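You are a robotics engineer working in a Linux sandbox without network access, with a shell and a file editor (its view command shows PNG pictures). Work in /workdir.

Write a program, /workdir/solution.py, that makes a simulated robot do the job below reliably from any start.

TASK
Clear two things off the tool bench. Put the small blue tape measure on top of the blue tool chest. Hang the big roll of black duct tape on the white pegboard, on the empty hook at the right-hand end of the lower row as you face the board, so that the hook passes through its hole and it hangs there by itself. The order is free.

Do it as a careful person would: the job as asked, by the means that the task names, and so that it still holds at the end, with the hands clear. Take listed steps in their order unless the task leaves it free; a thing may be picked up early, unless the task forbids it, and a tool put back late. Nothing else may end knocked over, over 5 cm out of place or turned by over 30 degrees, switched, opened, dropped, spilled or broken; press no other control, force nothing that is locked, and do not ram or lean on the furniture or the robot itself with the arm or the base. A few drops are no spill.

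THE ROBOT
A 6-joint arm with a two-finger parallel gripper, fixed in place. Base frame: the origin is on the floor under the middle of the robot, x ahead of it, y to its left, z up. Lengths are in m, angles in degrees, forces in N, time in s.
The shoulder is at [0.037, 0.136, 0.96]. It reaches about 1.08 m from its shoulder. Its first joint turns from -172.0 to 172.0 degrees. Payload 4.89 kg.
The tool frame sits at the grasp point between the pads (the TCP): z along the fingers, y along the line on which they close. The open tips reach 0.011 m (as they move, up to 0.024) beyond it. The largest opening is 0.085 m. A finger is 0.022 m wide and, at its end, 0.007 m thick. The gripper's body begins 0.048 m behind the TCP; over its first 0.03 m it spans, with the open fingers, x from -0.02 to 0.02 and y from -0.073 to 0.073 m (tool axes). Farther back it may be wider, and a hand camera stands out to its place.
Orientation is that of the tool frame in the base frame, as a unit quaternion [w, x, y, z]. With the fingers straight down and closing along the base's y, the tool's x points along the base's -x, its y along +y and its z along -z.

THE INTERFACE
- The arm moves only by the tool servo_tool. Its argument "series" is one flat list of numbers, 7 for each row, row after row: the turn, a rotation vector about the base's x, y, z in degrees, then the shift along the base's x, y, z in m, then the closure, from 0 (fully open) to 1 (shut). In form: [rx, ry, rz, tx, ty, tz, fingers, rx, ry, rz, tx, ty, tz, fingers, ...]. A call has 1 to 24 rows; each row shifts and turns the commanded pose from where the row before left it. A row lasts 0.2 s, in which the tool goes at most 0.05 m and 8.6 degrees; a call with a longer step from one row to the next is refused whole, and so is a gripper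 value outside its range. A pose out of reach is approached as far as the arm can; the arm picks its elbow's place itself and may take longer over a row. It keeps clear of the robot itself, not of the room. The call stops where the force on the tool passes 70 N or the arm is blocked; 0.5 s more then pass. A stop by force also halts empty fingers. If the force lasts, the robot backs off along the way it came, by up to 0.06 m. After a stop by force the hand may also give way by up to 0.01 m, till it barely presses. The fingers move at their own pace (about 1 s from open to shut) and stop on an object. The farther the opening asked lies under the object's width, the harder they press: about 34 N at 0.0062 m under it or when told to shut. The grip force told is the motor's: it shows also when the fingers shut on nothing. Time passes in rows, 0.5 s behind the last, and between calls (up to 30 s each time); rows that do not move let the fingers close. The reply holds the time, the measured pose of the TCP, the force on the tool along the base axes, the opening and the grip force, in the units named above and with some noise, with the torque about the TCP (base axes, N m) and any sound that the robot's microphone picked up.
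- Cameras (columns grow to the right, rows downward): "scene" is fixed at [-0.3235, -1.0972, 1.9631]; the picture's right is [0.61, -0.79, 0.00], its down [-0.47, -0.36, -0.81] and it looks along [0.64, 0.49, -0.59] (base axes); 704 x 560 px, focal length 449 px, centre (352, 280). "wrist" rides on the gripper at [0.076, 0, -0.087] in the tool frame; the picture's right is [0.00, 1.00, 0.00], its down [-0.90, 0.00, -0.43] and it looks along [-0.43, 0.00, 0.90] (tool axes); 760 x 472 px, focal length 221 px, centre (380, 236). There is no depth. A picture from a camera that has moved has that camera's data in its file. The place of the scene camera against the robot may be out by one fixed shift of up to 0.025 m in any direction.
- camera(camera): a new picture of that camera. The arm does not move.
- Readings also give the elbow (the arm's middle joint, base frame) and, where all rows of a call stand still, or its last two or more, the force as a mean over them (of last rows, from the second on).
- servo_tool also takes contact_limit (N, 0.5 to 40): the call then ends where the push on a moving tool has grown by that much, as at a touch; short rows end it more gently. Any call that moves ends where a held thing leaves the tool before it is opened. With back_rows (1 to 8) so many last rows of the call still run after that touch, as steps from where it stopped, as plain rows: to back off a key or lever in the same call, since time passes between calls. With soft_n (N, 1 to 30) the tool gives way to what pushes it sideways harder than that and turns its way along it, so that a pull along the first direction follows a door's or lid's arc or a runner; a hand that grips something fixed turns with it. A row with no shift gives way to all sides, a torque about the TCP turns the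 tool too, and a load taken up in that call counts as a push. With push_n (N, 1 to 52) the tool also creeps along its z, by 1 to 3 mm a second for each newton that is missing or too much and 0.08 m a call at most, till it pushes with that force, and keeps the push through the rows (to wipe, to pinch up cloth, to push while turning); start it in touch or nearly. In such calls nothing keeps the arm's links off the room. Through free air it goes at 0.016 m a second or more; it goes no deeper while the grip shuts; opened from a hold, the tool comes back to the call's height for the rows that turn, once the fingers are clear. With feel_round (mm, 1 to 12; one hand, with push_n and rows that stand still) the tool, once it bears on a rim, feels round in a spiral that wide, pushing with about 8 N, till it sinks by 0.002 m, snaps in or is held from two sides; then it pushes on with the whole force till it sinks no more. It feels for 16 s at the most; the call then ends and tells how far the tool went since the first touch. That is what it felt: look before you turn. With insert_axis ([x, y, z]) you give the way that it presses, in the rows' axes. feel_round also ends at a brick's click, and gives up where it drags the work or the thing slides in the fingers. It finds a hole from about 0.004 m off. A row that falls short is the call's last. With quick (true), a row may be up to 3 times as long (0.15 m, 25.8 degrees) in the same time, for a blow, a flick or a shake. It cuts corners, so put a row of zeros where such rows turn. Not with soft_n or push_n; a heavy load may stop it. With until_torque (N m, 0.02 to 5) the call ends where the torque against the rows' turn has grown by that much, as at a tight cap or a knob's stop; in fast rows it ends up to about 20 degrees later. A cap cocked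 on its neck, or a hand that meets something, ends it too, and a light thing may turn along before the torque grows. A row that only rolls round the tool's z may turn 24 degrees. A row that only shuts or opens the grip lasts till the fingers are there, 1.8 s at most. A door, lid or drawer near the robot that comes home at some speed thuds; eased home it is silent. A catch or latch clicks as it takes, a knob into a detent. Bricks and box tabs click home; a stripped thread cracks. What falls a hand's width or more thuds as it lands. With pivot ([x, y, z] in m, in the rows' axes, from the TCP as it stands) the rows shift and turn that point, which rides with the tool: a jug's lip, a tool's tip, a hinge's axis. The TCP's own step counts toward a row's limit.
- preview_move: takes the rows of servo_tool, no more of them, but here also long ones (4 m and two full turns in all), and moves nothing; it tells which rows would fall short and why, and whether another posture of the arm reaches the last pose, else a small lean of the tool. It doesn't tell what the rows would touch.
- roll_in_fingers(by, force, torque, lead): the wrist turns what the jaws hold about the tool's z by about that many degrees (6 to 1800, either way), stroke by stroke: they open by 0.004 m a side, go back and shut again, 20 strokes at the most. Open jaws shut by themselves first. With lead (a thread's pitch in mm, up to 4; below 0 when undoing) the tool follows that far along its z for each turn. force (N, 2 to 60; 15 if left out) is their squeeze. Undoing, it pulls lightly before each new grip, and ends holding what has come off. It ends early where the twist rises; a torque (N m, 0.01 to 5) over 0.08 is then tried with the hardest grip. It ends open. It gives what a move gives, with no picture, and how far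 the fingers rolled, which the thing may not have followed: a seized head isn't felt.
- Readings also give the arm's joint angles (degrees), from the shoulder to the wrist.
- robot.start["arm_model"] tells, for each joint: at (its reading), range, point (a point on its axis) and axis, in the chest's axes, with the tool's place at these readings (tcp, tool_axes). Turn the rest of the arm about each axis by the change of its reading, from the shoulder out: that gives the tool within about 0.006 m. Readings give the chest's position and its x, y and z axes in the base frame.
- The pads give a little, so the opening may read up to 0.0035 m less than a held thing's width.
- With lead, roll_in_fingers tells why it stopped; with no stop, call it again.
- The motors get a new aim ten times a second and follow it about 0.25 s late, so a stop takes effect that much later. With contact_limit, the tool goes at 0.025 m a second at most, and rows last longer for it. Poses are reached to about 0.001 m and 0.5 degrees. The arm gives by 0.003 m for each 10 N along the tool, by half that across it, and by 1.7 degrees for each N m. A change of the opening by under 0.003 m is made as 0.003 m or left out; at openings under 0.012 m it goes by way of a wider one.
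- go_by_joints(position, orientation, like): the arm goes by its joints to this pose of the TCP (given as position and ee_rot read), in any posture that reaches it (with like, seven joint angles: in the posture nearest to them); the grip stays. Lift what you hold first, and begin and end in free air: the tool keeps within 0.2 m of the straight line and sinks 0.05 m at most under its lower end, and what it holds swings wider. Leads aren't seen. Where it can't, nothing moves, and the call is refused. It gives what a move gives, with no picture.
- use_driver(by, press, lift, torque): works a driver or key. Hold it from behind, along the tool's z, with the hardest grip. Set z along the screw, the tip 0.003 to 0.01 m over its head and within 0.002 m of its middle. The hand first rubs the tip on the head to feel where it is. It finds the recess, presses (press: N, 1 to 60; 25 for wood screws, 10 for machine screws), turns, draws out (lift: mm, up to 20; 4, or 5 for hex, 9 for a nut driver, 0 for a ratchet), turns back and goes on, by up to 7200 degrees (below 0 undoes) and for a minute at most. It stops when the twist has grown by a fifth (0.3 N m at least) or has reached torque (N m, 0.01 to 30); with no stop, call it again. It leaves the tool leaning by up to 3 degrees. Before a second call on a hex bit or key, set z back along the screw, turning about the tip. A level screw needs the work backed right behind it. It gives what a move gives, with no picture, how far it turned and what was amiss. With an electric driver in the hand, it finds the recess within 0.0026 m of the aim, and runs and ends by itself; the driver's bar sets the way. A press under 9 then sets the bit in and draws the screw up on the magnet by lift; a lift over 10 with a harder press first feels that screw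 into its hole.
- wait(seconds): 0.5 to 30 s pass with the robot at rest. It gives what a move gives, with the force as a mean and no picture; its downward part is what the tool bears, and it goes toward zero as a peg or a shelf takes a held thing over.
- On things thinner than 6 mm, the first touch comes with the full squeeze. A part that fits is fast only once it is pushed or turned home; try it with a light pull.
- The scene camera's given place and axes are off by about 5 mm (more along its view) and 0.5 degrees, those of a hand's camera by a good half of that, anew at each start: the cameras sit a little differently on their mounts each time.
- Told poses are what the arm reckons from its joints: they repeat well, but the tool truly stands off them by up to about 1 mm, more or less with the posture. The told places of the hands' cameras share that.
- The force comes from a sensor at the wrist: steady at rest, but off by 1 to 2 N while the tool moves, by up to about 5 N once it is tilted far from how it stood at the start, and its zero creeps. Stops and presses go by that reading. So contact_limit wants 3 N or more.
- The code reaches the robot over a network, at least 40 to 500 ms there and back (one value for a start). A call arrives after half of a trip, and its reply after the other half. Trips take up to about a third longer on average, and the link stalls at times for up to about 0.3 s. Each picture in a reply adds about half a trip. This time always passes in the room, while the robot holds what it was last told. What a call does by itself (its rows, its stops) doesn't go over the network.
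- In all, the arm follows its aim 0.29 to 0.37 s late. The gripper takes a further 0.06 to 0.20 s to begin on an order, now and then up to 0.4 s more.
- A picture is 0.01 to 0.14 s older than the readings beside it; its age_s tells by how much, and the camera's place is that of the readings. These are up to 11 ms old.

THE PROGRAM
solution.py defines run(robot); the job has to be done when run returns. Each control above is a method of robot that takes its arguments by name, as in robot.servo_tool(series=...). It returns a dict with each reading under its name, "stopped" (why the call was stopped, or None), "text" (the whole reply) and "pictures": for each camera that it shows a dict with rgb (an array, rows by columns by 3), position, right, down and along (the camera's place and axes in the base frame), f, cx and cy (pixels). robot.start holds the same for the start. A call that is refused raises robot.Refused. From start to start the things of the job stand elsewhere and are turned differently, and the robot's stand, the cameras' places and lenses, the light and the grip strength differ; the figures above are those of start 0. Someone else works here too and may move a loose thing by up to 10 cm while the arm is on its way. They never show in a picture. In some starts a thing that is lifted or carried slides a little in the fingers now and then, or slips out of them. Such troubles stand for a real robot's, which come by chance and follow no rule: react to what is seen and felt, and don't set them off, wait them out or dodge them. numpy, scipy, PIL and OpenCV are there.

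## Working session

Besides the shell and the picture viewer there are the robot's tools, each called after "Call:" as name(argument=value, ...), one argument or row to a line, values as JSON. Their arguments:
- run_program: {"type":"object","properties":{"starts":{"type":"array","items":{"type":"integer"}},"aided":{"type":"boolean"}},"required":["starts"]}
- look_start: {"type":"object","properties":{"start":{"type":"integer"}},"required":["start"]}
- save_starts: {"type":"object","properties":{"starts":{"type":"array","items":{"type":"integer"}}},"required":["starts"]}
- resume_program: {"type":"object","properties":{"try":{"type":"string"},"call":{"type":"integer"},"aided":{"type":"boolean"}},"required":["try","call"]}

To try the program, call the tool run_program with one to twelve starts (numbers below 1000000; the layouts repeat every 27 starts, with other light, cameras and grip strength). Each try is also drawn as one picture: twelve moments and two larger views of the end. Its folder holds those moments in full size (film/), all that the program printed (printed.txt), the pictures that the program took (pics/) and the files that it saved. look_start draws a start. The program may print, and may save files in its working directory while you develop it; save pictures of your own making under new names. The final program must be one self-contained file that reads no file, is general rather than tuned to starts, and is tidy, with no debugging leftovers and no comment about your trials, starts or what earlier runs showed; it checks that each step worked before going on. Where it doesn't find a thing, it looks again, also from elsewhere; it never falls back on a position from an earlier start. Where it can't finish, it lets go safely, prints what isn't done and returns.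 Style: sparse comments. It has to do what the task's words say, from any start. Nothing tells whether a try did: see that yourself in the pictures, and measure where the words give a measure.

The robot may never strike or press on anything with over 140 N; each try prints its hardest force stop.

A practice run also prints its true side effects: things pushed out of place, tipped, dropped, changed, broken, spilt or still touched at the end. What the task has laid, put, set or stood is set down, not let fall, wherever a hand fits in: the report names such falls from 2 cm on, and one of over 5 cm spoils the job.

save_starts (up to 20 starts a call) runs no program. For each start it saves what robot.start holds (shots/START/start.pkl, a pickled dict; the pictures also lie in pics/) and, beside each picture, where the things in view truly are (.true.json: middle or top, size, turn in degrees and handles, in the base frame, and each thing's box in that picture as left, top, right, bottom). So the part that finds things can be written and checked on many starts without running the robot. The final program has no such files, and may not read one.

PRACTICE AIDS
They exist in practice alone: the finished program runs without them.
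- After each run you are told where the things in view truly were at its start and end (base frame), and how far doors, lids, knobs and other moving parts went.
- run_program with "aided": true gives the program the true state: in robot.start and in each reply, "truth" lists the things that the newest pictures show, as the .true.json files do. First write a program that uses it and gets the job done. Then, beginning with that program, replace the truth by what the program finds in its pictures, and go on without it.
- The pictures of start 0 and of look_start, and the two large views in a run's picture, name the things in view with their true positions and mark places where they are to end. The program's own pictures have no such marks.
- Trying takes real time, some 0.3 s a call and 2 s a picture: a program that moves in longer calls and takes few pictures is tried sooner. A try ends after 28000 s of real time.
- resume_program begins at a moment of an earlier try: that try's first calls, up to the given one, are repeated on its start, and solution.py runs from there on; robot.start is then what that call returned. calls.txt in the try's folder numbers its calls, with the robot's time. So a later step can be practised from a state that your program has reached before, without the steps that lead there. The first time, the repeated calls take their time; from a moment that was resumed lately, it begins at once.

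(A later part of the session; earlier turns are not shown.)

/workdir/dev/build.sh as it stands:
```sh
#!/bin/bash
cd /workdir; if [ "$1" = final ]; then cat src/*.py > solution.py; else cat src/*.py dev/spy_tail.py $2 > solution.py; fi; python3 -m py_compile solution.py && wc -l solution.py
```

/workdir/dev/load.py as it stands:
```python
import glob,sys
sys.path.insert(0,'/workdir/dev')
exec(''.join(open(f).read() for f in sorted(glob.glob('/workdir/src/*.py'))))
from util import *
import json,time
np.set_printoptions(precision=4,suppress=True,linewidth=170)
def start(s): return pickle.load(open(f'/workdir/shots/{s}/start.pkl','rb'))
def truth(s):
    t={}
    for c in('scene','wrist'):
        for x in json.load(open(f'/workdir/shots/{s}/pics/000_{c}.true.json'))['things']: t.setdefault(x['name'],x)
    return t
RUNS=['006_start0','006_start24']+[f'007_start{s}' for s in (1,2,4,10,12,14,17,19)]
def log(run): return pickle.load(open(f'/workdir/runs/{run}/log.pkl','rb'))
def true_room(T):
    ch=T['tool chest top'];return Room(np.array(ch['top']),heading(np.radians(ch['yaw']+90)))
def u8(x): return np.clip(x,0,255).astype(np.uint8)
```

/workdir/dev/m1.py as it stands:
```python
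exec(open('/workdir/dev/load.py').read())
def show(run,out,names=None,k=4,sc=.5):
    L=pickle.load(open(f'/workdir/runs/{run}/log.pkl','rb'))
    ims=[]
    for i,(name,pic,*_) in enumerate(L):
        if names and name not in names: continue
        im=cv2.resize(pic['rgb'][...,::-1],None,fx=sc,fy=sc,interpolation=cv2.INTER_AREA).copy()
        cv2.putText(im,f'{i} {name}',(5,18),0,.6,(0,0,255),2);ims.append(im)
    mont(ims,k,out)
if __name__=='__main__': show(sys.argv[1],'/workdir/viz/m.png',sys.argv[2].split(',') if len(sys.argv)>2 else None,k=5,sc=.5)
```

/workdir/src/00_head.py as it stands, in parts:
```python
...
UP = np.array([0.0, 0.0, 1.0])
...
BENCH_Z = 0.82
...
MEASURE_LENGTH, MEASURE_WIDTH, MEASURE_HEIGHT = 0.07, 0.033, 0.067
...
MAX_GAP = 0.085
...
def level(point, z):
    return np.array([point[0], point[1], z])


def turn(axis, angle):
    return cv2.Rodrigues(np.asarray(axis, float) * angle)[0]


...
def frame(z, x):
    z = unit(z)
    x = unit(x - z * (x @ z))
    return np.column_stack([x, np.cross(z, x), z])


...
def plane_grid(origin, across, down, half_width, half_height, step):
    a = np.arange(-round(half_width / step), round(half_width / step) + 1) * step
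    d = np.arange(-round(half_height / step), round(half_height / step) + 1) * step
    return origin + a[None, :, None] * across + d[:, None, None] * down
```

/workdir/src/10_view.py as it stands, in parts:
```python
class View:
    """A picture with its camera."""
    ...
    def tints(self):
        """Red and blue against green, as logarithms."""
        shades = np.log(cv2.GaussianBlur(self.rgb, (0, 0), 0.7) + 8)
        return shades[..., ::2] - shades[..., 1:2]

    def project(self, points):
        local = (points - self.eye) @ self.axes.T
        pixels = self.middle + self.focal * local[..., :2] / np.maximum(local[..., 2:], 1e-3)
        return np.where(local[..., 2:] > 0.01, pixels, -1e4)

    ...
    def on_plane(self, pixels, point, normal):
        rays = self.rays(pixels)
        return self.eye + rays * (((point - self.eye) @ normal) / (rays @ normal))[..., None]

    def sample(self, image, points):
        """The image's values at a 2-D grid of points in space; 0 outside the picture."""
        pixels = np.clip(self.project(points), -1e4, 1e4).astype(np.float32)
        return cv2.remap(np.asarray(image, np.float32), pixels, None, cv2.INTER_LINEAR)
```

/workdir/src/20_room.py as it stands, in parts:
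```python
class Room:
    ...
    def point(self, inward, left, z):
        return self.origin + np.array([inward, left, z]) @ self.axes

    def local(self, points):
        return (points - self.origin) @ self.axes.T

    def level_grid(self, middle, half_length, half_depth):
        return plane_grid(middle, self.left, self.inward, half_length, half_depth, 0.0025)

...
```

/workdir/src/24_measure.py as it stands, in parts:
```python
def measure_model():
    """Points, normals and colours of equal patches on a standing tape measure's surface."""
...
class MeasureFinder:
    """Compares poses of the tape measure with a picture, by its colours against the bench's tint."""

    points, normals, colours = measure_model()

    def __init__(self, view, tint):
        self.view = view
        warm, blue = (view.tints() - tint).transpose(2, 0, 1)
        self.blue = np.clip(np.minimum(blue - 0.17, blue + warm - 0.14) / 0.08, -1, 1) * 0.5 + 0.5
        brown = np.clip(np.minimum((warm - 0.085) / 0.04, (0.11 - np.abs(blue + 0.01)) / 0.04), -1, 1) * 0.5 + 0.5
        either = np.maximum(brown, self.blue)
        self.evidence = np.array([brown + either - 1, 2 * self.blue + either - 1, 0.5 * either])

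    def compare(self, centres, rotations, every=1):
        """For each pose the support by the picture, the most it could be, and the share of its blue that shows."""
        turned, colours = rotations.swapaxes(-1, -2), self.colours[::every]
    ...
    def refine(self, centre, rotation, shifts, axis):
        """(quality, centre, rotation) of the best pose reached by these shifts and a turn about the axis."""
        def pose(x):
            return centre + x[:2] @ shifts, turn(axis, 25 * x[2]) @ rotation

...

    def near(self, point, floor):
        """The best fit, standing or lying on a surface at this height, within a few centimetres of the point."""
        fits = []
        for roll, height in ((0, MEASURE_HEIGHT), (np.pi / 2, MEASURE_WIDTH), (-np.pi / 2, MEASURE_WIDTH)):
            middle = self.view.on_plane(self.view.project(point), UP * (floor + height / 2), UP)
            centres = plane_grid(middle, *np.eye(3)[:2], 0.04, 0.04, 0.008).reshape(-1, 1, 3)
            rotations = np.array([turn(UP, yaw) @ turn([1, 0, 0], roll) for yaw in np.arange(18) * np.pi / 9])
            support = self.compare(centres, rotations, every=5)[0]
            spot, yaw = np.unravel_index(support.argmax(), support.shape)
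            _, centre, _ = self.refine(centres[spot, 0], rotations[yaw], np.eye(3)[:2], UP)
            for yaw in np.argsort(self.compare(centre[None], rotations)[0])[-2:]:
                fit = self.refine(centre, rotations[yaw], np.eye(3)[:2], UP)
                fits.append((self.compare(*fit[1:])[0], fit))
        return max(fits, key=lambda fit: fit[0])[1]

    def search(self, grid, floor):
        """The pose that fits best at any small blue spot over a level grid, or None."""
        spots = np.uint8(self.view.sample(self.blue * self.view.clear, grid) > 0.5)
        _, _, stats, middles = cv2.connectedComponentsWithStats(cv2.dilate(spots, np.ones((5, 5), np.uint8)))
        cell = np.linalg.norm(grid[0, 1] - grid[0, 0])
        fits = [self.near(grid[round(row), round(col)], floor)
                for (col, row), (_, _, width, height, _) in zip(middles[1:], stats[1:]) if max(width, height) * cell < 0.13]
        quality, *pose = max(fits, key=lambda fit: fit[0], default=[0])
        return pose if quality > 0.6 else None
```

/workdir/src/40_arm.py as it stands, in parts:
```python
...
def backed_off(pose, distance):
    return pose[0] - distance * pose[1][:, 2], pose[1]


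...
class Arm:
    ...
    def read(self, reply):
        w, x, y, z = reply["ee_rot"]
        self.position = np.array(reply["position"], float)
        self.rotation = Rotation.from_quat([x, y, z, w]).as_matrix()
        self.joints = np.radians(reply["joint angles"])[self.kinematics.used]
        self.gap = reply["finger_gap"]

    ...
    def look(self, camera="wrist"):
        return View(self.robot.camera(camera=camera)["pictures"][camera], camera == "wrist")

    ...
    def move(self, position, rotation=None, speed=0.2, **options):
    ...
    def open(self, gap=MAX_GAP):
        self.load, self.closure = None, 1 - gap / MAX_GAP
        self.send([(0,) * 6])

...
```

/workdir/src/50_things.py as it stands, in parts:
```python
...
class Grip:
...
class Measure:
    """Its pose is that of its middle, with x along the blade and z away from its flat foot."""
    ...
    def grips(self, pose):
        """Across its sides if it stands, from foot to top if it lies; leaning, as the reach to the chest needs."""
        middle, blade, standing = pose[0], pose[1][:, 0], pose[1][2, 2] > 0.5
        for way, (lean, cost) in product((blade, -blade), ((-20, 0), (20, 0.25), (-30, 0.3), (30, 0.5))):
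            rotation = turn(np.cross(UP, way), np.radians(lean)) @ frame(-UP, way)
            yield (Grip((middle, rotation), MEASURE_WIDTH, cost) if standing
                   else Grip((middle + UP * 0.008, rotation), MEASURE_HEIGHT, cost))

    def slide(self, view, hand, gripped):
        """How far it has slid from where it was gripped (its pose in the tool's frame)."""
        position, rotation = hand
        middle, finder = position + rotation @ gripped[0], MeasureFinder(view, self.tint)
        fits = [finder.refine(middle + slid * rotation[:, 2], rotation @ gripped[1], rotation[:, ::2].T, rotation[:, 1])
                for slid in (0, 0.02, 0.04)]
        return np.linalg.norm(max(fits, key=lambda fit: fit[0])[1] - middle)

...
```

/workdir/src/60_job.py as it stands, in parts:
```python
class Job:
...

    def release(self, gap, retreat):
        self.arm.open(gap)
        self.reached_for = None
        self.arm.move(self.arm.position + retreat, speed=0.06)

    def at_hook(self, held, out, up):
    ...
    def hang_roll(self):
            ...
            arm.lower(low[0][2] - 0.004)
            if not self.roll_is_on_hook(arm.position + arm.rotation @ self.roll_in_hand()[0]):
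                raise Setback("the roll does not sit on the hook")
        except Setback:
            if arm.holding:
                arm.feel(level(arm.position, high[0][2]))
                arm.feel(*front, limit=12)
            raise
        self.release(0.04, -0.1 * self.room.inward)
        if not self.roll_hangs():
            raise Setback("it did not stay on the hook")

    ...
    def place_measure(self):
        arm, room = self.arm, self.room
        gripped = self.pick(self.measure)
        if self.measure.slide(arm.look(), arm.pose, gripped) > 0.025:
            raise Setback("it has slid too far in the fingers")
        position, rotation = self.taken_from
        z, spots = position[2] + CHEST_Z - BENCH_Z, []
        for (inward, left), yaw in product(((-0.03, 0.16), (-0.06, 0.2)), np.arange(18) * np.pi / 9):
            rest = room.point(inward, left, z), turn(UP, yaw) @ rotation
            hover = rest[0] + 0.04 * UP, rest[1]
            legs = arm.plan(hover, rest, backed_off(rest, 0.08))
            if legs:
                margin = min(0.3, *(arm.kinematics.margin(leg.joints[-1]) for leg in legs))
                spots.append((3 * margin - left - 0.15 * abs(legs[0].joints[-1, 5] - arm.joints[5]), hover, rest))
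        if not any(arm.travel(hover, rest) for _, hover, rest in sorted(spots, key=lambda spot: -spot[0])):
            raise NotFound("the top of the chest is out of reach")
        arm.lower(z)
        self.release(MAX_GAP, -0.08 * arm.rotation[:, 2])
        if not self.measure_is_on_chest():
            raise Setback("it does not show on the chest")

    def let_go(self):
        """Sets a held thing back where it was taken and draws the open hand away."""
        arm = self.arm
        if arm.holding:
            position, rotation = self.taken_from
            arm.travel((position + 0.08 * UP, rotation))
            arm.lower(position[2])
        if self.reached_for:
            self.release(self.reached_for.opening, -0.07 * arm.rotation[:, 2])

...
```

```bash
cd /workdir; python3 dev/m1.py 011_start30 place_measure/pick/search/look
```

```text
(no output)
```

View /workdir/viz/m.png

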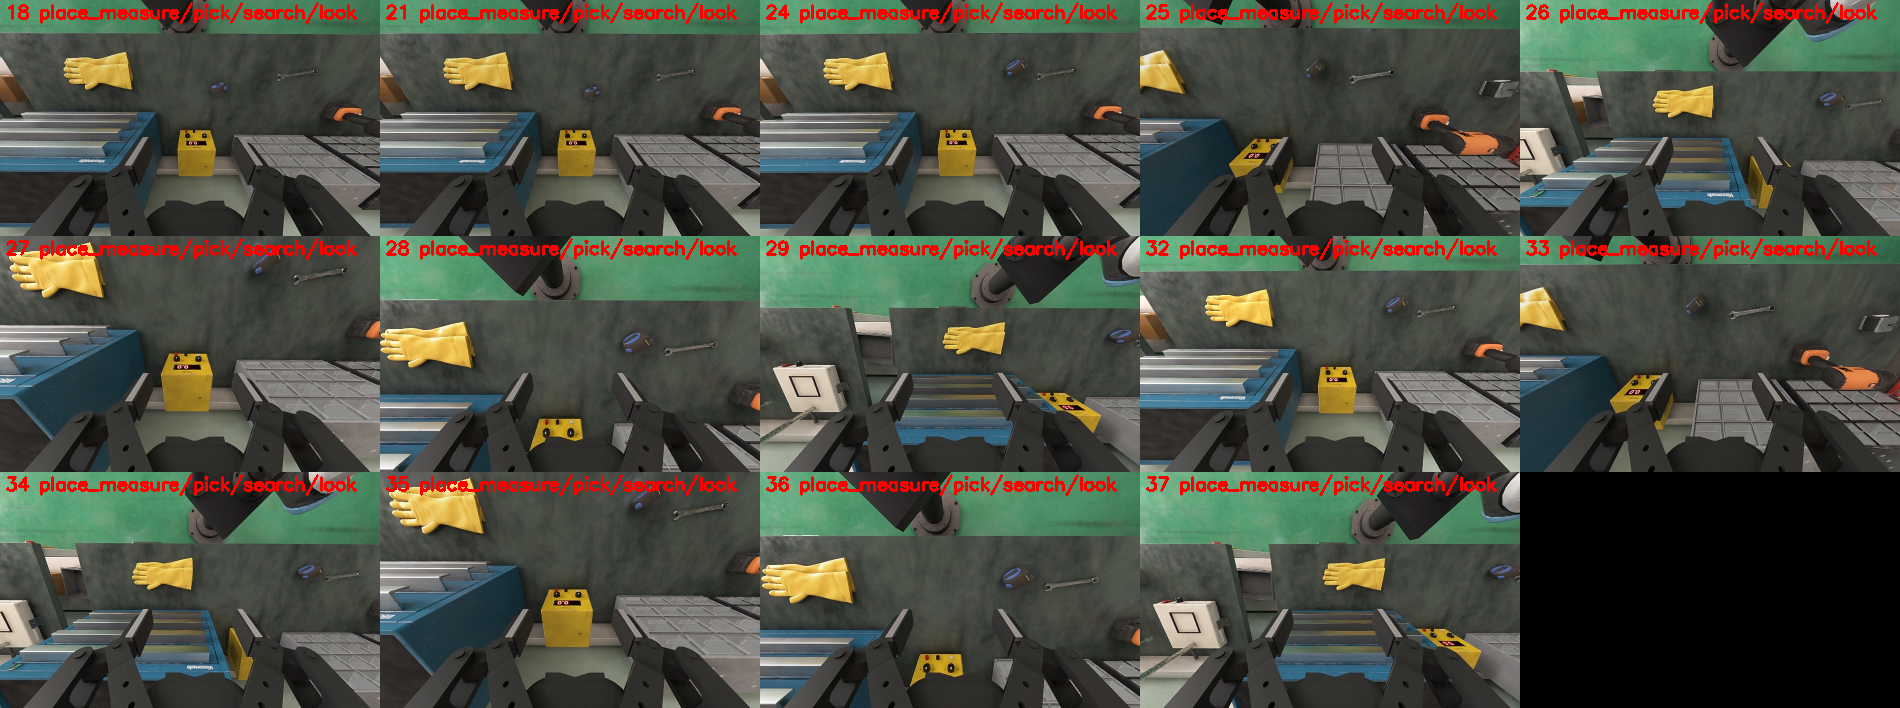

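```bash
cd /workdir; python3 - <<'E'
p='src/24_measure.py'; s=open(p).read()
s=s.replace('''    points, normals, colours = measure_model()
''','''    points, normals, colours = measure_model()
    # The ways it can rest, on its rim or on a side, and how high it then is.
    rests = ([(turn([0, 1, 0], spin), MEASURE_HEIGHT) for spin in np.radians([0, 98, -98, 150, -150])]
             + [(turn([1, 0, 0], roll), MEASURE_WIDTH) for roll in np.radians([90, -90])])
''')
s=s.replace('''        for roll, height in ((0, MEASURE_HEIGHT), (np.pi / 2, MEASURE_WIDTH), (-np.pi / 2, MEASURE_WIDTH)):
''','''        for rest, height in self.rests:
''')
s=s.replace("turn(UP, yaw) @ turn([1, 0, 0], roll) for yaw","turn(UP, yaw) @ rest for yaw")
s=s.replace('''"""The best fit, standing or lying on a surface at this height, within a few centimetres of the point."""''','''"""The best fit on a surface at this height, within a few centimetres of the point."""''')
open(p,'w').write(s)
E
cat > dev/t17.py <<'E'
exec(open('/workdir/dev/load.py').read())
def tint_of(L):
    for who,pic,T,pos,R,*_ in L:
        if 'tool chest top' in T and pic['f']<300:
            room=true_room(T); view=View(pic,True)
            bench = room.level_grid(room.point(-0.32, 0.6, BENCH_Z), 0.3, 0.12)
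            ok=view.sample(view.clear, bench) > 0.99
            if ok.mean()>.6: return np.median(view.sample(view.tints(), bench)[ok], axis=0)
if __name__=='__main__':
  res=[]
  for run in sys.argv[1:]:
    L=log(run); tint=tint_of(L)
    seen=set()
    for i,(who,pic,T,pos,R,gap) in enumerate(L):
        if 'tape measure' not in T or pic['f']>300: continue
        t=T['tape measure']; m=np.array(t['centre'])
        if m[2]>0.86: continue
        v=View(pic,True); px=v.project(m); d=np.linalg.norm(v.eye-m)
        if not(40<px[0]<720 and 30<px[1]<265) or d>0.62 or d<0.15: continue
        key=(tuple(m.round(2)),tuple((pos*20).round()))
        if key in seen: continue
        seen.add(key)
        t0=time.time(); q,c,r=MeasureFinder(v,tint).near(m+[.012,-.01,0],BENCH_Z); dt=time.time()-t0
        lying=abs(r[2,1])>.5
        yaw=np.degrees(np.arctan2(r[1,0],r[0,0])) if lying else np.degrees(np.arctan2(r[1,1],r[0,1]))+90; e=(yaw-t['yaw']+90)%180-90
        print(run,i,'d',round(d,2),'tilt',t['tilt'],'q',round(q,2),(c-m).round(3),'yaw err',round(e),'tilt est',round(np.degrees(np.arccos(r[2,2]))),'lying' if lying else '',round(dt,2))
E
(python3 dev/t17.py 011_start30 011_start33 010_start7 > /tmp/o.txt &  python3 dev/t17.py 011_start35 011_start36 011_start38 010_start17 010_start24 > /tmp/n.txt; wait); cat /tmp/o.txt /tmp/n.txt
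```

```text
011_start30 2 d 0.54 tilt 1 q 0.79 [0.    0.008 0.   ] yaw err 2 tilt est 0  0.89
011_start30 19 d 0.19 tilt 1 q 1.01 [0.001 0.003 0.   ] yaw err 2 tilt est 0  0.81
011_start30 21 d 0.54 tilt 1 q 0.78 [0.001 0.008 0.   ] yaw err 3 tilt est 0  0.78
011_start30 22 d 0.19 tilt 1 q 1.01 [0.002 0.003 0.   ] yaw err 3 tilt est 0  0.81
011_start30 24 d 0.58 tilt 101 q 0.72 [ 0.001  0.009 -0.001] yaw err 2 tilt est 98  0.81
011_start30 25 d 0.44 tilt 101 q 0.81 [ 0.001  0.007 -0.001] yaw err -2 tilt est 98  0.79
011_start30 27 d 0.5 tilt 101 q 0.73 [ 0.001  0.01  -0.001] yaw err -2 tilt est 98  0.78
011_start30 28 d 0.4 tilt 101 q 0.8 [ 0.003  0.007 -0.001] yaw err -1 tilt est 98  0.8
011_start33 2 d 0.58 tilt 1 q 0.72 [-0.001 -0.003  0.   ] yaw err 3 tilt est 0  0.85
011_start33 14 d 0.19 tilt 1 q 0.98 [-0.001 -0.003  0.   ] yaw err 2 tilt est 0  0.81
011_start33 16 d 0.59 tilt 1 q 0.67 [-0.    -0.002  0.   ] yaw err 5 tilt est 0  0.82
011_start33 17 d 0.19 tilt 1 q 0.97 [-0.001 -0.004  0.   ] yaw err 4 tilt est 0  0.83
010_start7 2 d 0.56 tilt 1 q 0.71 [-0.004 -0.003  0.   ] yaw err -3 tilt est 0  0.9
010_start7 15 d 0.19 tilt 1 q 0.94 [-0.004 -0.003  0.   ] yaw err 0 tilt est 0  0.8
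011_start35 2 d 0.55 tilt 1 q 0.8 [-0.003  0.003  0.   ] yaw err -1 tilt est 0  0.86
011_start35 17 d 0.19 tilt 1 q 0.98 [-0.002  0.003  0.   ] yaw err 1 tilt est 0  0.83
011_start35 19 d 0.61 tilt 90 q 0.87 [-0.003  0.002  0.   ] yaw err -4 tilt est 90 lying 0.83
011_start35 20 d 0.2 tilt 90 q 0.95 [0.001 0.001 0.   ] yaw err -2 tilt est 90 lying 0.8
011_start36 2 d 0.57 tilt 1 q 0.8 [-0.002 -0.007  0.   ] yaw err 4 tilt est 0  0.82
011_start36 14 d 0.19 tilt 1 q 1.0 [ 0.003 -0.002  0.   ] yaw err -2 tilt est 0  0.85
011_start38 2 d 0.56 tilt 1 q 0.74 [-0.002 -0.     0.   ] yaw err 2 tilt est 0  0.8
011_start38 20 d 0.19 tilt 1 q 0.98 [-0.001  0.002  0.   ] yaw err -2 tilt est 0  0.81
010_start17 2 d 0.57 tilt 1 q 0.79 [-0.001 -0.005  0.   ] yaw err -4 tilt est 0  0.8
010_start17 16 d 0.19 tilt 1 q 0.98 [ 0.002 -0.004  0.   ] yaw err 1 tilt est 0  0.79
010_start24 2 d 0.56 tilt 1 q 0.8 [-0.004 -0.003  0.   ] yaw err 2 tilt est 0  0.84
010_start24 8 d 0.32 tilt 1 q 0.9 [ 0.001 -0.     0.   ] yaw err 2 tilt est 0  0.85
010_start24 14 d 0.19 tilt 1 q 0.99 [ 0.001 -0.004  0.   ] yaw err 0 tilt est 0  0.84
```

```bash
cd /workdir; cat > dev/t18.py <<'E'
exec(open('/workdir/dev/t17.py').read().split("if __name__")[0])
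for run in sys.argv[1:]:
    L=log(run); tint=tint_of(L); seen=set()
    for i,(who,pic,T,pos,R,gap) in enumerate(L):
        if not('search' in who or i==2): continue
        t=T['tape measure']; m=np.array(t['centre']); room=true_room(T)
        key=(tuple(m.round(2)),tuple((pos*20).round()))
        if key in seen: continue
        seen.add(key)
        v=View(pic,True); F=MeasureFinder(v,tint)
        grid=room.level_grid(room.point(-0.2, 0.5, BENCH_Z)+UP*.04,0.8,0.32)
        spots = np.uint8(v.sample(F.blue * v.clear, grid) > 0.5)
        _, _, stats, middles = cv2.connectedComponentsWithStats(cv2.dilate(spots, np.ones((5, 5), np.uint8)))
        t0=time.time()
        fits = [F.near(grid[round(row), round(col)], BENCH_Z) for (col, row), (_, _, width, height, _) in zip(middles[1:], stats[1:]) if max(width, height) * .0025 < 0.13]
        tr=[f[0] for f in fits if np.linalg.norm(f[1]-m)<.04]; fa=[(round(f[0],2),room.local(f[1]).round(2)[:2].tolist()) for f in fits if np.linalg.norm(f[1]-m)>=.04]
        print(run,i,len(fits),'true',np.round(max(tr,default=0),2),'false',sorted(fa)[-2:],round(time.time()-t0,1),flush=True)
E
(python3 dev/t18.py 011_start30 011_start33 010_start7 011_start32 > /tmp/o.txt &  python3 dev/t18.py 011_start35 011_start36 011_start38 010_start17 010_start24 > /tmp/n.txt; wait); cat /tmp/o.txt /tmp/n.txt
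```

```text
011_start30 2 4 true 0.79 false [(np.float64(-0.46), [-0.05, 0.0]), (np.float64(-0.34), [-0.14, 0.13])] 3.7
011_start30 21 3 true 0.78 false [(np.float64(-0.45), [-0.05, -0.03])] 2.4
011_start30 24 3 true 0.72 false [(np.float64(-0.38), [-0.05, -0.01]), (np.float64(-0.23), [-0.14, 0.18])] 2.4
011_start30 25 1 true 0.81 false [] 0.8
011_start30 26 1 true 0.72 false [] 0.8
011_start30 27 8 true 0.73 false [(np.float64(0.0), [-0.05, -0.44]), (np.float64(0.0), [-0.02, -0.47])] 6.4
011_start30 28 9 true 0.8 false [(np.float64(0.0), [-0.05, -0.29]), (np.float64(0.0), [0.0, -0.29])] 7.5
011_start30 29 2 true 0.75 false [(np.float64(-0.03), [0.11, 0.65])] 1.7
011_start33 2 22 true 0.72 false [(np.float64(0.0), [0.13, -0.82]), (np.float64(0.0), [0.14, -0.86])] 19.0
011_start33 16 13 true 0.67 false [(np.float64(0.0), [-0.13, 0.11]), (np.float64(0.0), [0.07, -0.83])] 11.0
010_start7 2 2 true 0.71 false [(np.float64(0.0), [0.09, -0.87])] 1.6
011_start32 2 4 true 0.7 false [(np.float64(-0.36), [-0.14, 0.15]), (np.float64(-0.34), [-0.11, 0.04])] 3.2
011_start35 2 22 true 0.8 false [(np.float64(0.0), [0.14, -0.9]), (np.float64(0.0), [0.16, -0.82])] 18.8
011_start35 19 15 true 0.87 false [(np.float64(0.0), [0.11, -0.75]), (np.float64(0.0), [0.14, -0.84])] 13.2
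011_start36 2 7 true 0.8 false [(np.float64(-0.31), [-0.14, 0.16]), (np.float64(0.0), [0.13, -0.78])] 6.0
011_start38 2 4 true 0.74 false [(np.float64(-0.31), [-0.14, 0.12]), (np.float64(0.0), [0.15, -0.79])] 3.4
011_start38 23 6 true 0 false [(np.float64(-0.03), [0.03, 1.24]), (np.float64(0.0), [-0.03, -0.66])] 5.3
011_start38 24 2 true 0 false [(np.float64(0.0), [-0.09, -0.15]), (np.float64(0.0), [-0.07, -0.2])] 1.5
011_start38 25 0 true 0 false [] 0.0
011_start38 26 7 true 0 false [(np.float64(0.0), [-0.07, -0.39]), (np.float64(0.0), [-0.04, -0.4])] 5.5
011_start38 27 7 true 0 false [(np.float64(-0.17), [0.02, -0.09]), (np.float64(-0.1), [0.01, 1.18])] 5.5
011_start38 28 1 true 0 false [(np.float64(-0.35), [0.04, 0.63])] 0.8
010_start17 2 2 true 0.8 false [(np.float64(0.0), [-0.13, 0.07])] 1.6
010_start24 2 5 true 0.78 false [(np.float64(-0.28), [0.1, -0.25]), (np.float64(-0.28), [0.1, -0.25])] 4.1
```

```bash
cd /workdir; python3 - <<'E'
p='src/24_measure.py'; s=open(p).read()
old=s[s.index('    def near(self, point, floor):'):]
new='''    def near(self, point, floor):
        """The best fit on a surface at this height, within a few centimetres of the point."""
        fits = [(0, point, np.eye(3))]
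        for rest, height in self.rests:
            middle = self.view.on_plane(self.view.project(point), UP * (floor + height / 2), UP)
            centres = plane_grid(middle, *np.eye(3)[:2], 0.04, 0.04, 0.008).reshape(-1, 1, 3)
            rotations = np.array([turn(UP, yaw) @ rest for yaw in np.arange(18) * np.pi / 9])
            support = self.compare(centres, rotations, every=5)[0]
            if support.max() > 0:
                spot, yaw = np.unravel_index(support.argmax(), support.shape)
                _, centre, _ = self.refine(centres[spot, 0], rotations[yaw], np.eye(3)[:2], UP)
                fits += [self.refine(centre, rotations[yaw], np.eye(3)[:2], UP)
                         for yaw in np.argsort(self.compare(centre[None], rotations)[0])[-2:]]
        return max(fits, key=lambda fit: (fit[0] > 0) * self.compare(*fit[1:])[0])

    def search(self, grid, floor):
        """The pose that fits best at any small blue spot over a level grid, or None."""
        spots = np.uint8(self.view.sample(self.blue * self.view.clear, grid) > 0.5)
        _, _, stats, middles = cv2.connectedComponentsWithStats(cv2.dilate(spots, np.ones((5, 5), np.uint8)))
        small = stats[1:, 2:4].max(1) * np.linalg.norm(grid[0, 1] - grid[0, 0]) < 0.13
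        fits = [self.near(grid[round(row), round(col)], floor) for col, row in middles[1:][small]]
        quality, *pose = max(fits, key=lambda fit: fit[0], default=[0])
        return pose if quality > 0.4 else None


'''
s=s.replace(old,new); open(p,'w').write(s)

p='src/50_things.py'; s=open(p).read()
old=s[s.index('''        """Across its sides if it stands'''):s.index('    def slide(')]
new='''        """Across its sides if it stands, from foot to top if it lies; leaning, as the reach to the chest needs."""
        middle, (_, sideways, topward) = pose[0], pose[1].T
        closing, width, rise = ((sideways, MEASURE_WIDTH, 0) if abs(sideways[2]) < 0.5
                                else (topward, MEASURE_HEIGHT, 0.008))
        for axis, (lean, cost) in product((closing, -closing), ((-20, 0), (20, 0.25), (-30, 0.3), (30, 0.5))):
            rotation = turn(axis, np.radians(lean)) @ frame(-UP, np.cross(axis, UP))
            yield Grip((middle + rise * UP, rotation), width, cost)

'''
s=s.replace(old,new)
s=s.replace('''        """How far it has slid from where it was gripped (its pose in the tool's frame)."""''','''        """How it has shifted from where it was gripped (its pose in the tool's frame)."""''')
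s=s.replace("        return np.linalg.norm(max(fits, key=lambda fit: fit[0])[1] - middle)","        return max(fits, key=lambda fit: fit[0])[1] - middle")
open(p,'w').write(s)
E
cat > dev/t19.py <<'E'
exec(open('/workdir/dev/t17.py').read().split("if __name__")[0])
import os
for run in sys.argv[1:]:
    run=os.path.basename(run)
    L=log(run); tint=tint_of(L)
    for i,(who,pic,T,pos,R,gap) in enumerate(L):
        if not who.endswith('place_measure/look'): continue
        room=true_room(T); M=Measure(room,tint)
        _,pic0,T0,pos0,R0,_=L[i-1]; _,pic1,T1,*_=L[i-2]
        q,*pose=MeasureFinder(View(pic1,True),tint).near(np.array(T1['tape measure']['centre']),BENCH_Z)
        gripped=(pose[0]-pos0)@R0,R0.T@pose[1]
        true=(np.array(T['tape measure']['centre'])-pos)-R@((np.array(T0['tape measure']['centre'])-pos0)@R0)
        print(run,i,'est',M.slide(View(pic,True),(pos,R),gripped).round(3),'true',true.round(3),T['tape measure']['tilt'],gap)
E
python3 dev/t19.py runs/010_* runs/011_*; python3 dev/t17.py 011_start30 011_start35
```

```text
010_start0 50 est [ 0.    -0.    -0.001] true [ 0.001  0.    -0.001] 90 0.0684
010_start17 18 est [ 0.     0.    -0.004] true [ 0.003 -0.004  0.   ] 1 0.034
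010_start24 16 est [ 0.     0.001 -0.003] true [ 0.002 -0.003  0.001] 0 0.0337
010_start7 17 est [-0.    -0.     0.007] true [-0.    -0.001  0.001] 0 0.0333
011_start32 16 est [-0.002 -0.001  0.003] true [ 0.    -0.003  0.   ] 0 0.0331
011_start33 19 est [0. 0. 0.] true [ 0.001 -0.001  0.001] 0 0.0336
011_start35 22 est [ 0.    -0.001 -0.004] true [ 0.002  0.    -0.   ] 90 0.0673
011_start36 16 est [-0.    -0.    -0.005] true [ 0.003 -0.003  0.   ] 0 0.0333
011_start38 22 est [ 0.001 -0.002 -0.021] true [-0.001 -0.002 -0.029] 1 0.032
011_start30 2 d 0.54 tilt 1 q 0.79 [0.    0.008 0.   ] yaw err 2 tilt est 0  0.85
011_start30 19 d 0.19 tilt 1 q 1.01 [0.001 0.003 0.   ] yaw err 2 tilt est 0  0.8
011_start30 21 d 0.54 tilt 1 q 0.78 [0.001 0.008 0.   ] yaw err 3 tilt est 0  0.82
011_start30 22 d 0.19 tilt 1 q 1.01 [0.002 0.003 0.   ] yaw err 3 tilt est 0  0.82
011_start30 24 d 0.58 tilt 101 q 0.72 [ 0.001  0.009 -0.001] yaw err 2 tilt est 98  0.79
011_start30 25 d 0.44 tilt 101 q 0.81 [ 0.001  0.007 -0.001] yaw err -2 tilt est 98  0.81
011_start30 27 d 0.5 tilt 101 q 0.73 [ 0.001  0.01  -0.001] yaw err -2 tilt est 98  0.79
011_start30 28 d 0.4 tilt 101 q 0.8 [ 0.003  0.007 -0.001] yaw err -1 tilt est 98  0.79
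011_start35 2 d 0.55 tilt 1 q 0.8 [-0.003  0.003  0.   ] yaw err -1 tilt est 0  0.83
011_start35 17 d 0.19 tilt 1 q 0.98 [-0.002  0.003  0.   ] yaw err 1 tilt est 0  0.82
011_start35 19 d 0.61 tilt 90 q 0.87 [-0.003  0.002  0.   ] yaw err -4 tilt est 90 lying 0.86
011_start35 20 d 0.2 tilt 90 q 0.95 [0.001 0.001 0.   ] yaw err -2 tilt est 90 lying 0.85
```

```bash
cd /workdir; python3 - <<'E'
p='src/60_job.py'; s=open(p).read()
s=s.replace('''        if self.measure.slide(arm.look(), arm.pose, gripped) > 0.025:
''','''        if np.linalg.norm(self.measure.slide(arm.look(), arm.pose, gripped)) > 0.018:
''')
s=s.replace('''    def release(self, gap, retreat):
        self.arm.open(gap)
        self.reached_for = None
        self.arm.move(self.arm.position + retreat, speed=0.06)
''','''    def release(self, gap, pose, retreat):
        self.arm.open(gap)
        self.reached_for = None
        self.arm.move(*backed_off(pose, retreat), speed=0.06)
''')
s=s.replace("self.release(0.04, -0.1 * self.room.inward)","self.release(0.04, (arm.position, arm.rotation), 0.1)")
s=s.replace("self.release(self.reached_for.opening, -0.07 * arm.rotation[:, 2])","self.release(self.reached_for.opening, arm.pose, 0.07)")
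s=s.replace("self.release(MAX_GAP, -0.08 * arm.rotation[:, 2])","self.release(MAX_GAP, (level(arm.position, z), arm.rotation), 0.08)")
s=s.replace("hover = rest[0] + 0.04 * UP, rest[1]","hover = rest[0] + 0.045 * UP, rest[1]")
s=s.replace("self.release(0.04, (arm.position, arm.rotation), 0.1)","self.release(0.04, arm.position - 0.1 * self.room.inward)")
s=s.replace('''    def release(self, gap, pose, retreat):''','''    def release(self, gap, retreat):''').replace("self.arm.move(*backed_off(pose, retreat), speed=0.06)","self.arm.move(retreat, speed=0.06)")
s=s.replace("self.release(self.reached_for.opening, arm.pose, 0.07)","self.release(self.reached_for.opening, backed_off(arm.pose, 0.07)[0])")
s=s.replace("self.release(MAX_GAP, (level(arm.position, z), arm.rotation), 0.08)","self.release(MAX_GAP, level(arm.position, z) - 0.08 * arm.rotation[:, 2])")
open(p,'w').write(s)
E
cat > dev/res.py <<'E'
import sys,glob,re
for d in sorted(glob.glob(f'/workdir/runs/{sys.argv[1]}_start*')):
    print(d.split('/')[-1], open(d+'/printed.txt').read().strip().replace('\n',' | '))
E
dev/build.sh; ls runs/011_start30; cat runs/011_start30/printed.txt
```

```text
964 solution.py
calls.txt
film
film.png
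log.pkl
pics
printed.txt
solution.py
trace.txt
hang_roll: it slipped out of the fingers
place_measure: it slipped out of the fingers
place_measure: it slipped out of the fingers
place_measure: the tape measure was not found
place_measure: the tape measure was not found
Not done: the tape measure is not on the tool chest
```

Call:
run_program(
  starts=[30,40,42,43,45,47,48,49],
  aided=true,
)

```text
start 30: the program ran to its end; ended at 165 s after 89 calls; force stops 0; side effects: none; picture: runs/012_start30/film.png
truly, at the start (base frame, m): tape measure middle [0.499, -0.216, 0.853], turned 67.0 degrees; tool chest top top [0.265, -0.845, 1.17], turned -135.0 degrees; duct tape middle [0.283, -0.283, 0.844], turned 45.0 degrees; bottom right pegboard hook top [0.568, -0.735, 1.603], turned -135.0 degrees
truly, at the end (base frame, m): tape measure middle [0.354, -0.704, 1.203], turned -10.0 degrees; tool chest top top [0.265, -0.845, 1.17], turned -135.0 degrees; duct tape middle [0.574, -0.742, 1.567], turned 58.0 degrees; bottom right pegboard hook top [0.568, -0.735, 1.603], turned -135.0 degrees
truly, parts that move: battery charger amps knob turns from 0 (shut) to 270 (open) degrees: 0 at the start, 0 to 0 on the way, 0 at the end; battery charger volts knob turns from 0 (shut) to 270 (open) degrees: 0 at the start, 0 to 0 on the way, 0 at the end; third right seal cabinet drawer slides from 0 (shut) to 125 (open) mm: 0 at the start, 0 to 0 on the way, 0 at the end; second right seal cabinet drawer slides from 0 (shut) to 125 (open) mm: 0 at the start, 0 to 0 on the way, 0 at the end; bottom right seal cabinet drawer slides from 0 (shut) to 125 (open) mm: 0 at the start, 0 to 0 on the way, 0 at the end; top right seal cabinet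 drawer slides from 0 (shut) to 125 (open) mm: 0 at the start, 0 to 0 on the way, 0 at the end; third third seal cabinet drawer slides from 0 (shut) to 125 (open) mm: 0 at the start, 0 to 0 on the way, 0 at the end; bottom third seal cabinet drawer slides from 0 (shut) to 125 (open) mm: 0 at the start, 0 to 0 on the way, 0 at the end
hang_roll: it slipped out of the fingers
Done.

start 40: the program ran to its end; ended at 458 s after 258 calls; force stops 0; side effects: none; picture: runs/012_start40/film.png
truly, at the start (base frame, m): tape measure middle [0.498, 0.041, 0.853], turned -156.0 degrees; tool chest top top [0.301, -0.81, 1.17], turned -135.0 degrees; duct tape middle [0.318, -0.247, 0.844], turned 45.0 degrees; bottom right pegboard hook top [0.603, -0.7, 1.603], turned -135.0 degrees
truly, at the end (base frame, m): tape measure middle [0.4, -0.65, 1.186], turned -136.0 degrees; tool chest top top [0.301, -0.81, 1.17], turned -135.0 degrees; duct tape middle [0.61, -0.707, 1.567], turned 104.0 degrees; bottom right pegboard hook top [0.603, -0.7, 1.603], turned -135.0 degrees
truly, parts that move: battery charger amps knob turns from 0 (shut) to 270 (open) degrees: 0 at the start, 0 to 0 on the way, 0 at the end; battery charger volts knob turns from 0 (shut) to 270 (open) degrees: 0 at the start, 0 to 0 on the way, 0 at the end; third third seal cabinet drawer slides from 0 (shut) to 125 (open) mm: 0 at the start, 0 to 0 on the way, 0 at the end; second third seal cabinet drawer slides from 0 (shut) to 125 (open) mm: 0 at the start, 0 to 0 on the way, 0 at the end; bottom third seal cabinet drawer slides from 0 (shut) to 125 (open) mm: 0 at the start, 0 to 0 on the way, 0 at the end; third right seal cabinet drawer slides from 0 (shut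) to 125 (open) mm: 0 at the start, 0 to 0 on the way, 0 at the end; third second seal cabinet drawer slides from 0 (shut) to 125 (open) mm: 0 at the start, 0 to 0 on the way, 0 at the end; second right seal cabinet drawer slides from 0 (shut) to 125 (open) mm: 0 at the start, 0 to 0 on the way, 0 at the end
hang_roll: it slipped out of the fingers
place_measure: it slipped out of the fingers
place_measure: it slipped out of the fingers
place_measure: stopped in row 6: the held thing left the tool; the commanded pose is now the measured one
place_measure: it slipped out of the fingers
place_measure: stopped in row 8: the held thing left the tool; the commanded pose is now the measured one
place_measure: it slipped out of the fingers
place_measure: stopped in row 8: the held thing left the tool; the commanded pose is now the measured one
place_measure: it slipped out of the fingers
place_measure: stopped in row 8: the held thing left the tool; the commanded pose is now the measured one
place_measure: it slipped out of the fingers
place_measure: stopped in row 11: the held thing left the tool; the commanded pose is now the measured one
place_measure: it slipped out of the fingers
place_measure: it slipped out of the fingers
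place_measure: stopped in row 6: the held thing left the tool; the commanded pose is now the measured one
place_measure: it slipped out of the fingers
place_measure: stopped in row 24: the held thing left the tool; the commanded pose is now the measured one
place_measure: it slipped out of the fingers
place_measure: the arm fell short of its aim
place_measure: the tape measure was not found
Done.

start 42: the program ran to its end; ended at 505 s after 243 calls; force stops 0; side effects: none; picture: runs/012_start42/film.png
truly, at the start (base frame, m): tape measure middle [0.44, -0.092, 0.853], turned 33.0 degrees; tool chest top top [0.301, -0.81, 1.17], turned -135.0 degrees; duct tape middle [0.318, -0.247, 0.844], turned 45.0 degrees; bottom right pegboard hook top [0.603, -0.7, 1.603], turned -135.0 degrees
truly, at the end (base frame, m): tape measure middle [0.546, 0.01, 0.854], turned -137.0 degrees; tool chest top top [0.301, -0.81, 1.17], turned -135.0 degrees; duct tape middle [0.612, -0.708, 1.567], turned -168.0 degrees; bottom right pegboard hook top [0.603, -0.7, 1.603], turned -135.0 degrees
truly, parts that move: battery charger amps knob turns from 0 (shut) to 270 (open) degrees: 0 at the start, 0 to 0 on the way, 0 at the end; battery charger volts knob turns from 0 (shut) to 270 (open) degrees: 0 at the start, 0 to 0 on the way, 0 at the end; battery charger power button slides from 0 (shut) to 2 (open) mm: -0 at the start, -0 to -0 on the way, -0 at the end; top tool chest drawer slides from 0 (shut) to 215 (open) mm: 0 at the start, 0 to 0 on the way, 0 at the end
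hang_roll: it is no longer where it was
place_measure: it slipped out of the fingers
place_measure: it slipped out of the fingers
place_measure: it is no longer where it was
place_measure: it is no longer where it was
place_measure: it is no longer where it was
place_measure: it is no longer where it was
place_measure: it is no longer where it was
place_measure: it is no longer where it was
place_measure: it is no longer where it was
place_measure: it is no longer where it was
place_measure: it is no longer where it was
place_measure: it is no longer where it was
place_measure: it is no longer where it was
place_measure: it is no longer where it was
place_measure: it is no longer where it was
place_measure: it is no longer where it was
place_measure: it is no longer where it was
place_measure: it is no longer where it was
place_measure: it is no longer where it was
place_measure: it is no longer where it was
place_measure: it is no longer where it was
place_measure: it is no longer where it was
Not done: the tape measure is not on the tool chest

start 43: the program ran to its end; ended at 130 s after 73 calls; force stops 0; side effects: none; picture: runs/012_start43/film.png
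truly, at the start (base frame, m): tape measure middle [0.541, -0.276, 0.853], turned -122.0 degrees; tool chest top top [0.301, -0.81, 1.17], turned -135.0 degrees; duct tape middle [0.318, -0.247, 0.844], turned 45.0 degrees; bottom right pegboard hook top [0.603, -0.7, 1.603], turned -135.0 degrees
truly, at the end (base frame, m): tape measure middle [0.41, -0.63, 1.203], turned 179.0 degrees; tool chest top top [0.301, -0.81, 1.17], turned -135.0 degrees; duct tape middle [0.612, -0.707, 1.567], turned -150.0 degrees; bottom right pegboard hook top [0.603, -0.7, 1.603], turned -135.0 degrees; battery charger amps knob middle [0.593, -0.441, 0.898], turned to 0.0 degrees (shut 0.0, open 270.0)
truly, parts that move: battery charger amps knob turns from 0 (shut) to 270 (open) degrees: 0 at the start, 0 to 0 on the way, 0 at the end; battery charger volts knob turns from 0 (shut) to 270 (open) degrees: 0 at the start, 0 to 0 on the way, 0 at the end; third right seal cabinet drawer slides from 0 (shut) to 125 (open) mm: 0 at the start, 0 to 0 on the way, 0 at the end; second right seal cabinet drawer slides from 0 (shut) to 125 (open) mm: 0 at the start, 0 to 0 on the way, 0 at the end; bottom right seal cabinet drawer slides from 0 (shut) to 125 (open) mm: 0 at the start, 0 to 0 on the way, 0 at the end; top right seal cabinet drawer slides from 0 (shut) to 125 (open) mm: 0 at the start, 0 to 0 on the way, 0 at the end; battery charger power button slides from 0 (shut) to 2 (open) mm: -0 at the start, -0 to -0 on the way, -0 at the end; top tool chest drawer slides from 0 (shut) to 215 (open) mm: 0 at the start, 0 to 0 on the way, 0 at the end
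Done.

start 45: the program ran to its end; ended at 158 s after 87 calls; force stops 0; side effects: none; picture: runs/012_start45/film.png
truly, at the start (base frame, m): tape measure middle [0.688, -0.023, 0.853], turned -96.0 degrees; tool chest top top [0.336, -0.774, 1.17], turned -135.0 degrees; duct tape middle [0.354, -0.212, 0.844], turned 45.0 degrees; bottom right pegboard hook top [0.638, -0.664, 1.603], turned -135.0 degrees
truly, at the end (base frame, m): tape measure middle [0.442, -0.587, 1.203], turned -170.0 degrees; tool chest top top [0.336, -0.774, 1.17], turned -135.0 degrees; duct tape middle [0.647, -0.672, 1.567], turned -156.0 degrees; bottom right pegboard hook top [0.638, -0.664, 1.603], turned -135.0 degrees
truly, parts that move: battery charger amps knob turns from 0 (shut) to 270 (open) degrees: 0 at the start, 0 to 0 on the way, 0 at the end; battery charger volts knob turns from 0 (shut) to 270 (open) degrees: 0 at the start, 0 to 0 on the way, 0 at the end; third right seal cabinet drawer slides from 0 (shut) to 125 (open) mm: 0 at the start, 0 to 0 on the way, 0 at the end; second right seal cabinet drawer slides from 0 (shut) to 125 (open) mm: 0 at the start, 0 to 0 on the way, 0 at the end; bottom right seal cabinet drawer slides from 0 (shut) to 125 (open) mm: 0 at the start, 0 to 0 on the way, 0 at the end; third third seal cabinet drawer slides from 0 (shut) to 125 (open) mm: 0 at the start, 0 to 0 on the way, 0 at the end; top right seal cabinet drawer slides from 0 (shut) to 125 (open) mm: 0 at the start, 0 to 0 on the way, 0 at the end; second third seal cabinet drawer slides from 0 (shut) to 125 (open) mm: 0 at the start, 0 to 0 on the way, 0 at the end
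place_measure: it slipped out of the fingers
Done.

start 47: the program ran to its end; ended at 138 s after 85 calls; force stops 0; side effects: none; picture: runs/012_start47/film.png
truly, at the start (base frame, m): tape measure middle [0.497, -0.318, 0.853], turned 135.0 degrees; tool chest top top [0.301, -0.81, 1.17], turned -135.0 degrees; duct tape middle [0.318, -0.247, 0.844], turned 45.0 degrees; bottom right pegboard hook top [0.603, -0.7, 1.603], turned -135.0 degrees
truly, at the end (base frame, m): tape measure middle [0.393, -0.674, 1.203], turned 118.0 degrees; tool chest top top [0.301, -0.81, 1.17], turned -135.0 degrees; duct tape middle [0.611, -0.708, 1.567], turned 105.0 degrees; bottom right pegboard hook top [0.603, -0.7, 1.603], turned -135.0 degrees
truly, parts that move: battery charger amps knob turns from 0 (shut) to 270 (open) degrees: 0 at the start, 0 to 0 on the way, 0 at the end; battery charger volts knob turns from 0 (shut) to 270 (open) degrees: 0 at the start, 0 to 0 on the way, 0 at the end; third right seal cabinet drawer slides from 0 (shut) to 125 (open) mm: 0 at the start, 0 to 0 on the way, 0 at the end; second right seal cabinet drawer slides from 0 (shut) to 125 (open) mm: 0 at the start, 0 to 0 on the way, 0 at the end; bottom right seal cabinet drawer slides from 0 (shut) to 125 (open) mm: 0 at the start, 0 to 0 on the way, 0 at the end; battery charger power button slides from 0 (shut) to 2 (open) mm: -0 at the start, -0 to -0 on the way, -0 at the end; top tool chest drawer slides from 0 (shut) to 215 (open) mm: 0 at the start, 0 to 0 on the way, 0 at the end; second tool chest drawer slides from 0 (shut) to 215 (open) mm: 0 at the start, 0 to 0 on the way, 0 at the end
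Done.

start 48: the program ran to its end; ended at 231 s after 126 calls; force stops 0; side effects: none; picture: runs/012_start48/film.png
truly, at the start (base frame, m): tape measure middle [0.511, -0.296, 0.853], turned 102.0 degrees; tool chest top top [0.301, -0.81, 1.17], turned -135.0 degrees; duct tape middle [0.318, -0.247, 0.844], turned 45.0 degrees; bottom right pegboard hook top [0.603, -0.7, 1.603], turned -135.0 degrees
truly, at the end (base frame, m): tape measure middle [0.402, -0.632, 1.203], turned -2.0 degrees; tool chest top top [0.301, -0.81, 1.17], turned -135.0 degrees; duct tape middle [0.61, -0.707, 1.567], turned -134.0 degrees; bottom right pegboard hook top [0.603, -0.7, 1.603], turned -135.0 degrees
truly, parts that move: battery charger amps knob turns from 0 (shut) to 270 (open) degrees: 0 at the start, 0 to 0 on the way, 0 at the end; battery charger volts knob turns from 0 (shut) to 270 (open) degrees: 0 at the start, 0 to 0 on the way, 0 at the end; third right seal cabinet drawer slides from 0 (shut) to 125 (open) mm: 0 at the start, 0 to 0 on the way, 0 at the end; second right seal cabinet drawer slides from 0 (shut) to 125 (open) mm: 0 at the start, 0 to 0 on the way, 0 at the end; bottom right seal cabinet drawer slides from 0 (shut) to 125 (open) mm: 0 at the start, 0 to 0 on the way, 0 at the end; top right seal cabinet drawer slides from 0 (shut) to 125 (open) mm: 0 at the start, 0 to 0 on the way, 0 at the end; battery charger power button slides from 0 (shut) to 2 (open) mm: -0 at the start, -0 to -0 on the way, -0 at the end; top tool chest drawer slides from 0 (shut) to 215 (open) mm: 0 at the start, 0 to 0 on the way, 0 at the end
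hang_roll: it slipped out of the fingers
place_measure: it has slid too far in the fingers
place_measure: it slipped out of the fingers
Done.

start 49: the program ran to its end; ended at 154 s after 73 calls; force stops 0; side effects: none; picture: runs/012_start49/film.png
truly, at the start (base frame, m): tape measure middle [0.673, -0.106, 0.853], turned 125.0 degrees; tool chest top top [0.301, -0.81, 1.17], turned -135.0 degrees; duct tape middle [0.318, -0.247, 0.844], turned 45.0 degrees; bottom right pegboard hook top [0.603, -0.7, 1.603], turned -135.0 degrees
truly, at the end (base frame, m): tape measure middle [0.396, -0.627, 1.203], turned 7.0 degrees; tool chest top top [0.301, -0.81, 1.17], turned -135.0 degrees; duct tape middle [0.61, -0.706, 1.568], turned 167.0 degrees; bottom right pegboard hook top [0.603, -0.7, 1.603], turned -135.0 degrees
truly, parts that move: battery charger amps knob turns from 0 (shut) to 270 (open) degrees: 0 at the start, 0 to 0 on the way, 0 at the end; battery charger volts knob turns from 0 (shut) to 270 (open) degrees: 0 at the start, 0 to 0 on the way, 0 at the end; third right seal cabinet drawer slides from 0 (shut) to 125 (open) mm: 0 at the start, 0 to 0 on the way, 0 at the end; second right seal cabinet drawer slides from 0 (shut) to 125 (open) mm: 0 at the start, 0 to 0 on the way, 0 at the end; bottom right seal cabinet drawer slides from 0 (shut) to 125 (open) mm: 0 at the start, 0 to 0 on the way, 0 at the end; third third seal cabinet drawer slides from 0 (shut) to 125 (open) mm: 0 at the start, 0 to 0 on the way, 0 at the end; top right seal cabinet drawer slides from 0 (shut) to 125 (open) mm: 0 at the start, 0 to 0 on the way, 0 at the end; second third seal cabinet drawer slides from 0 (shut)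 to 125 (open) mm: 0 at the start, 0 to 0 on the way, 0 at the end
Done.
```

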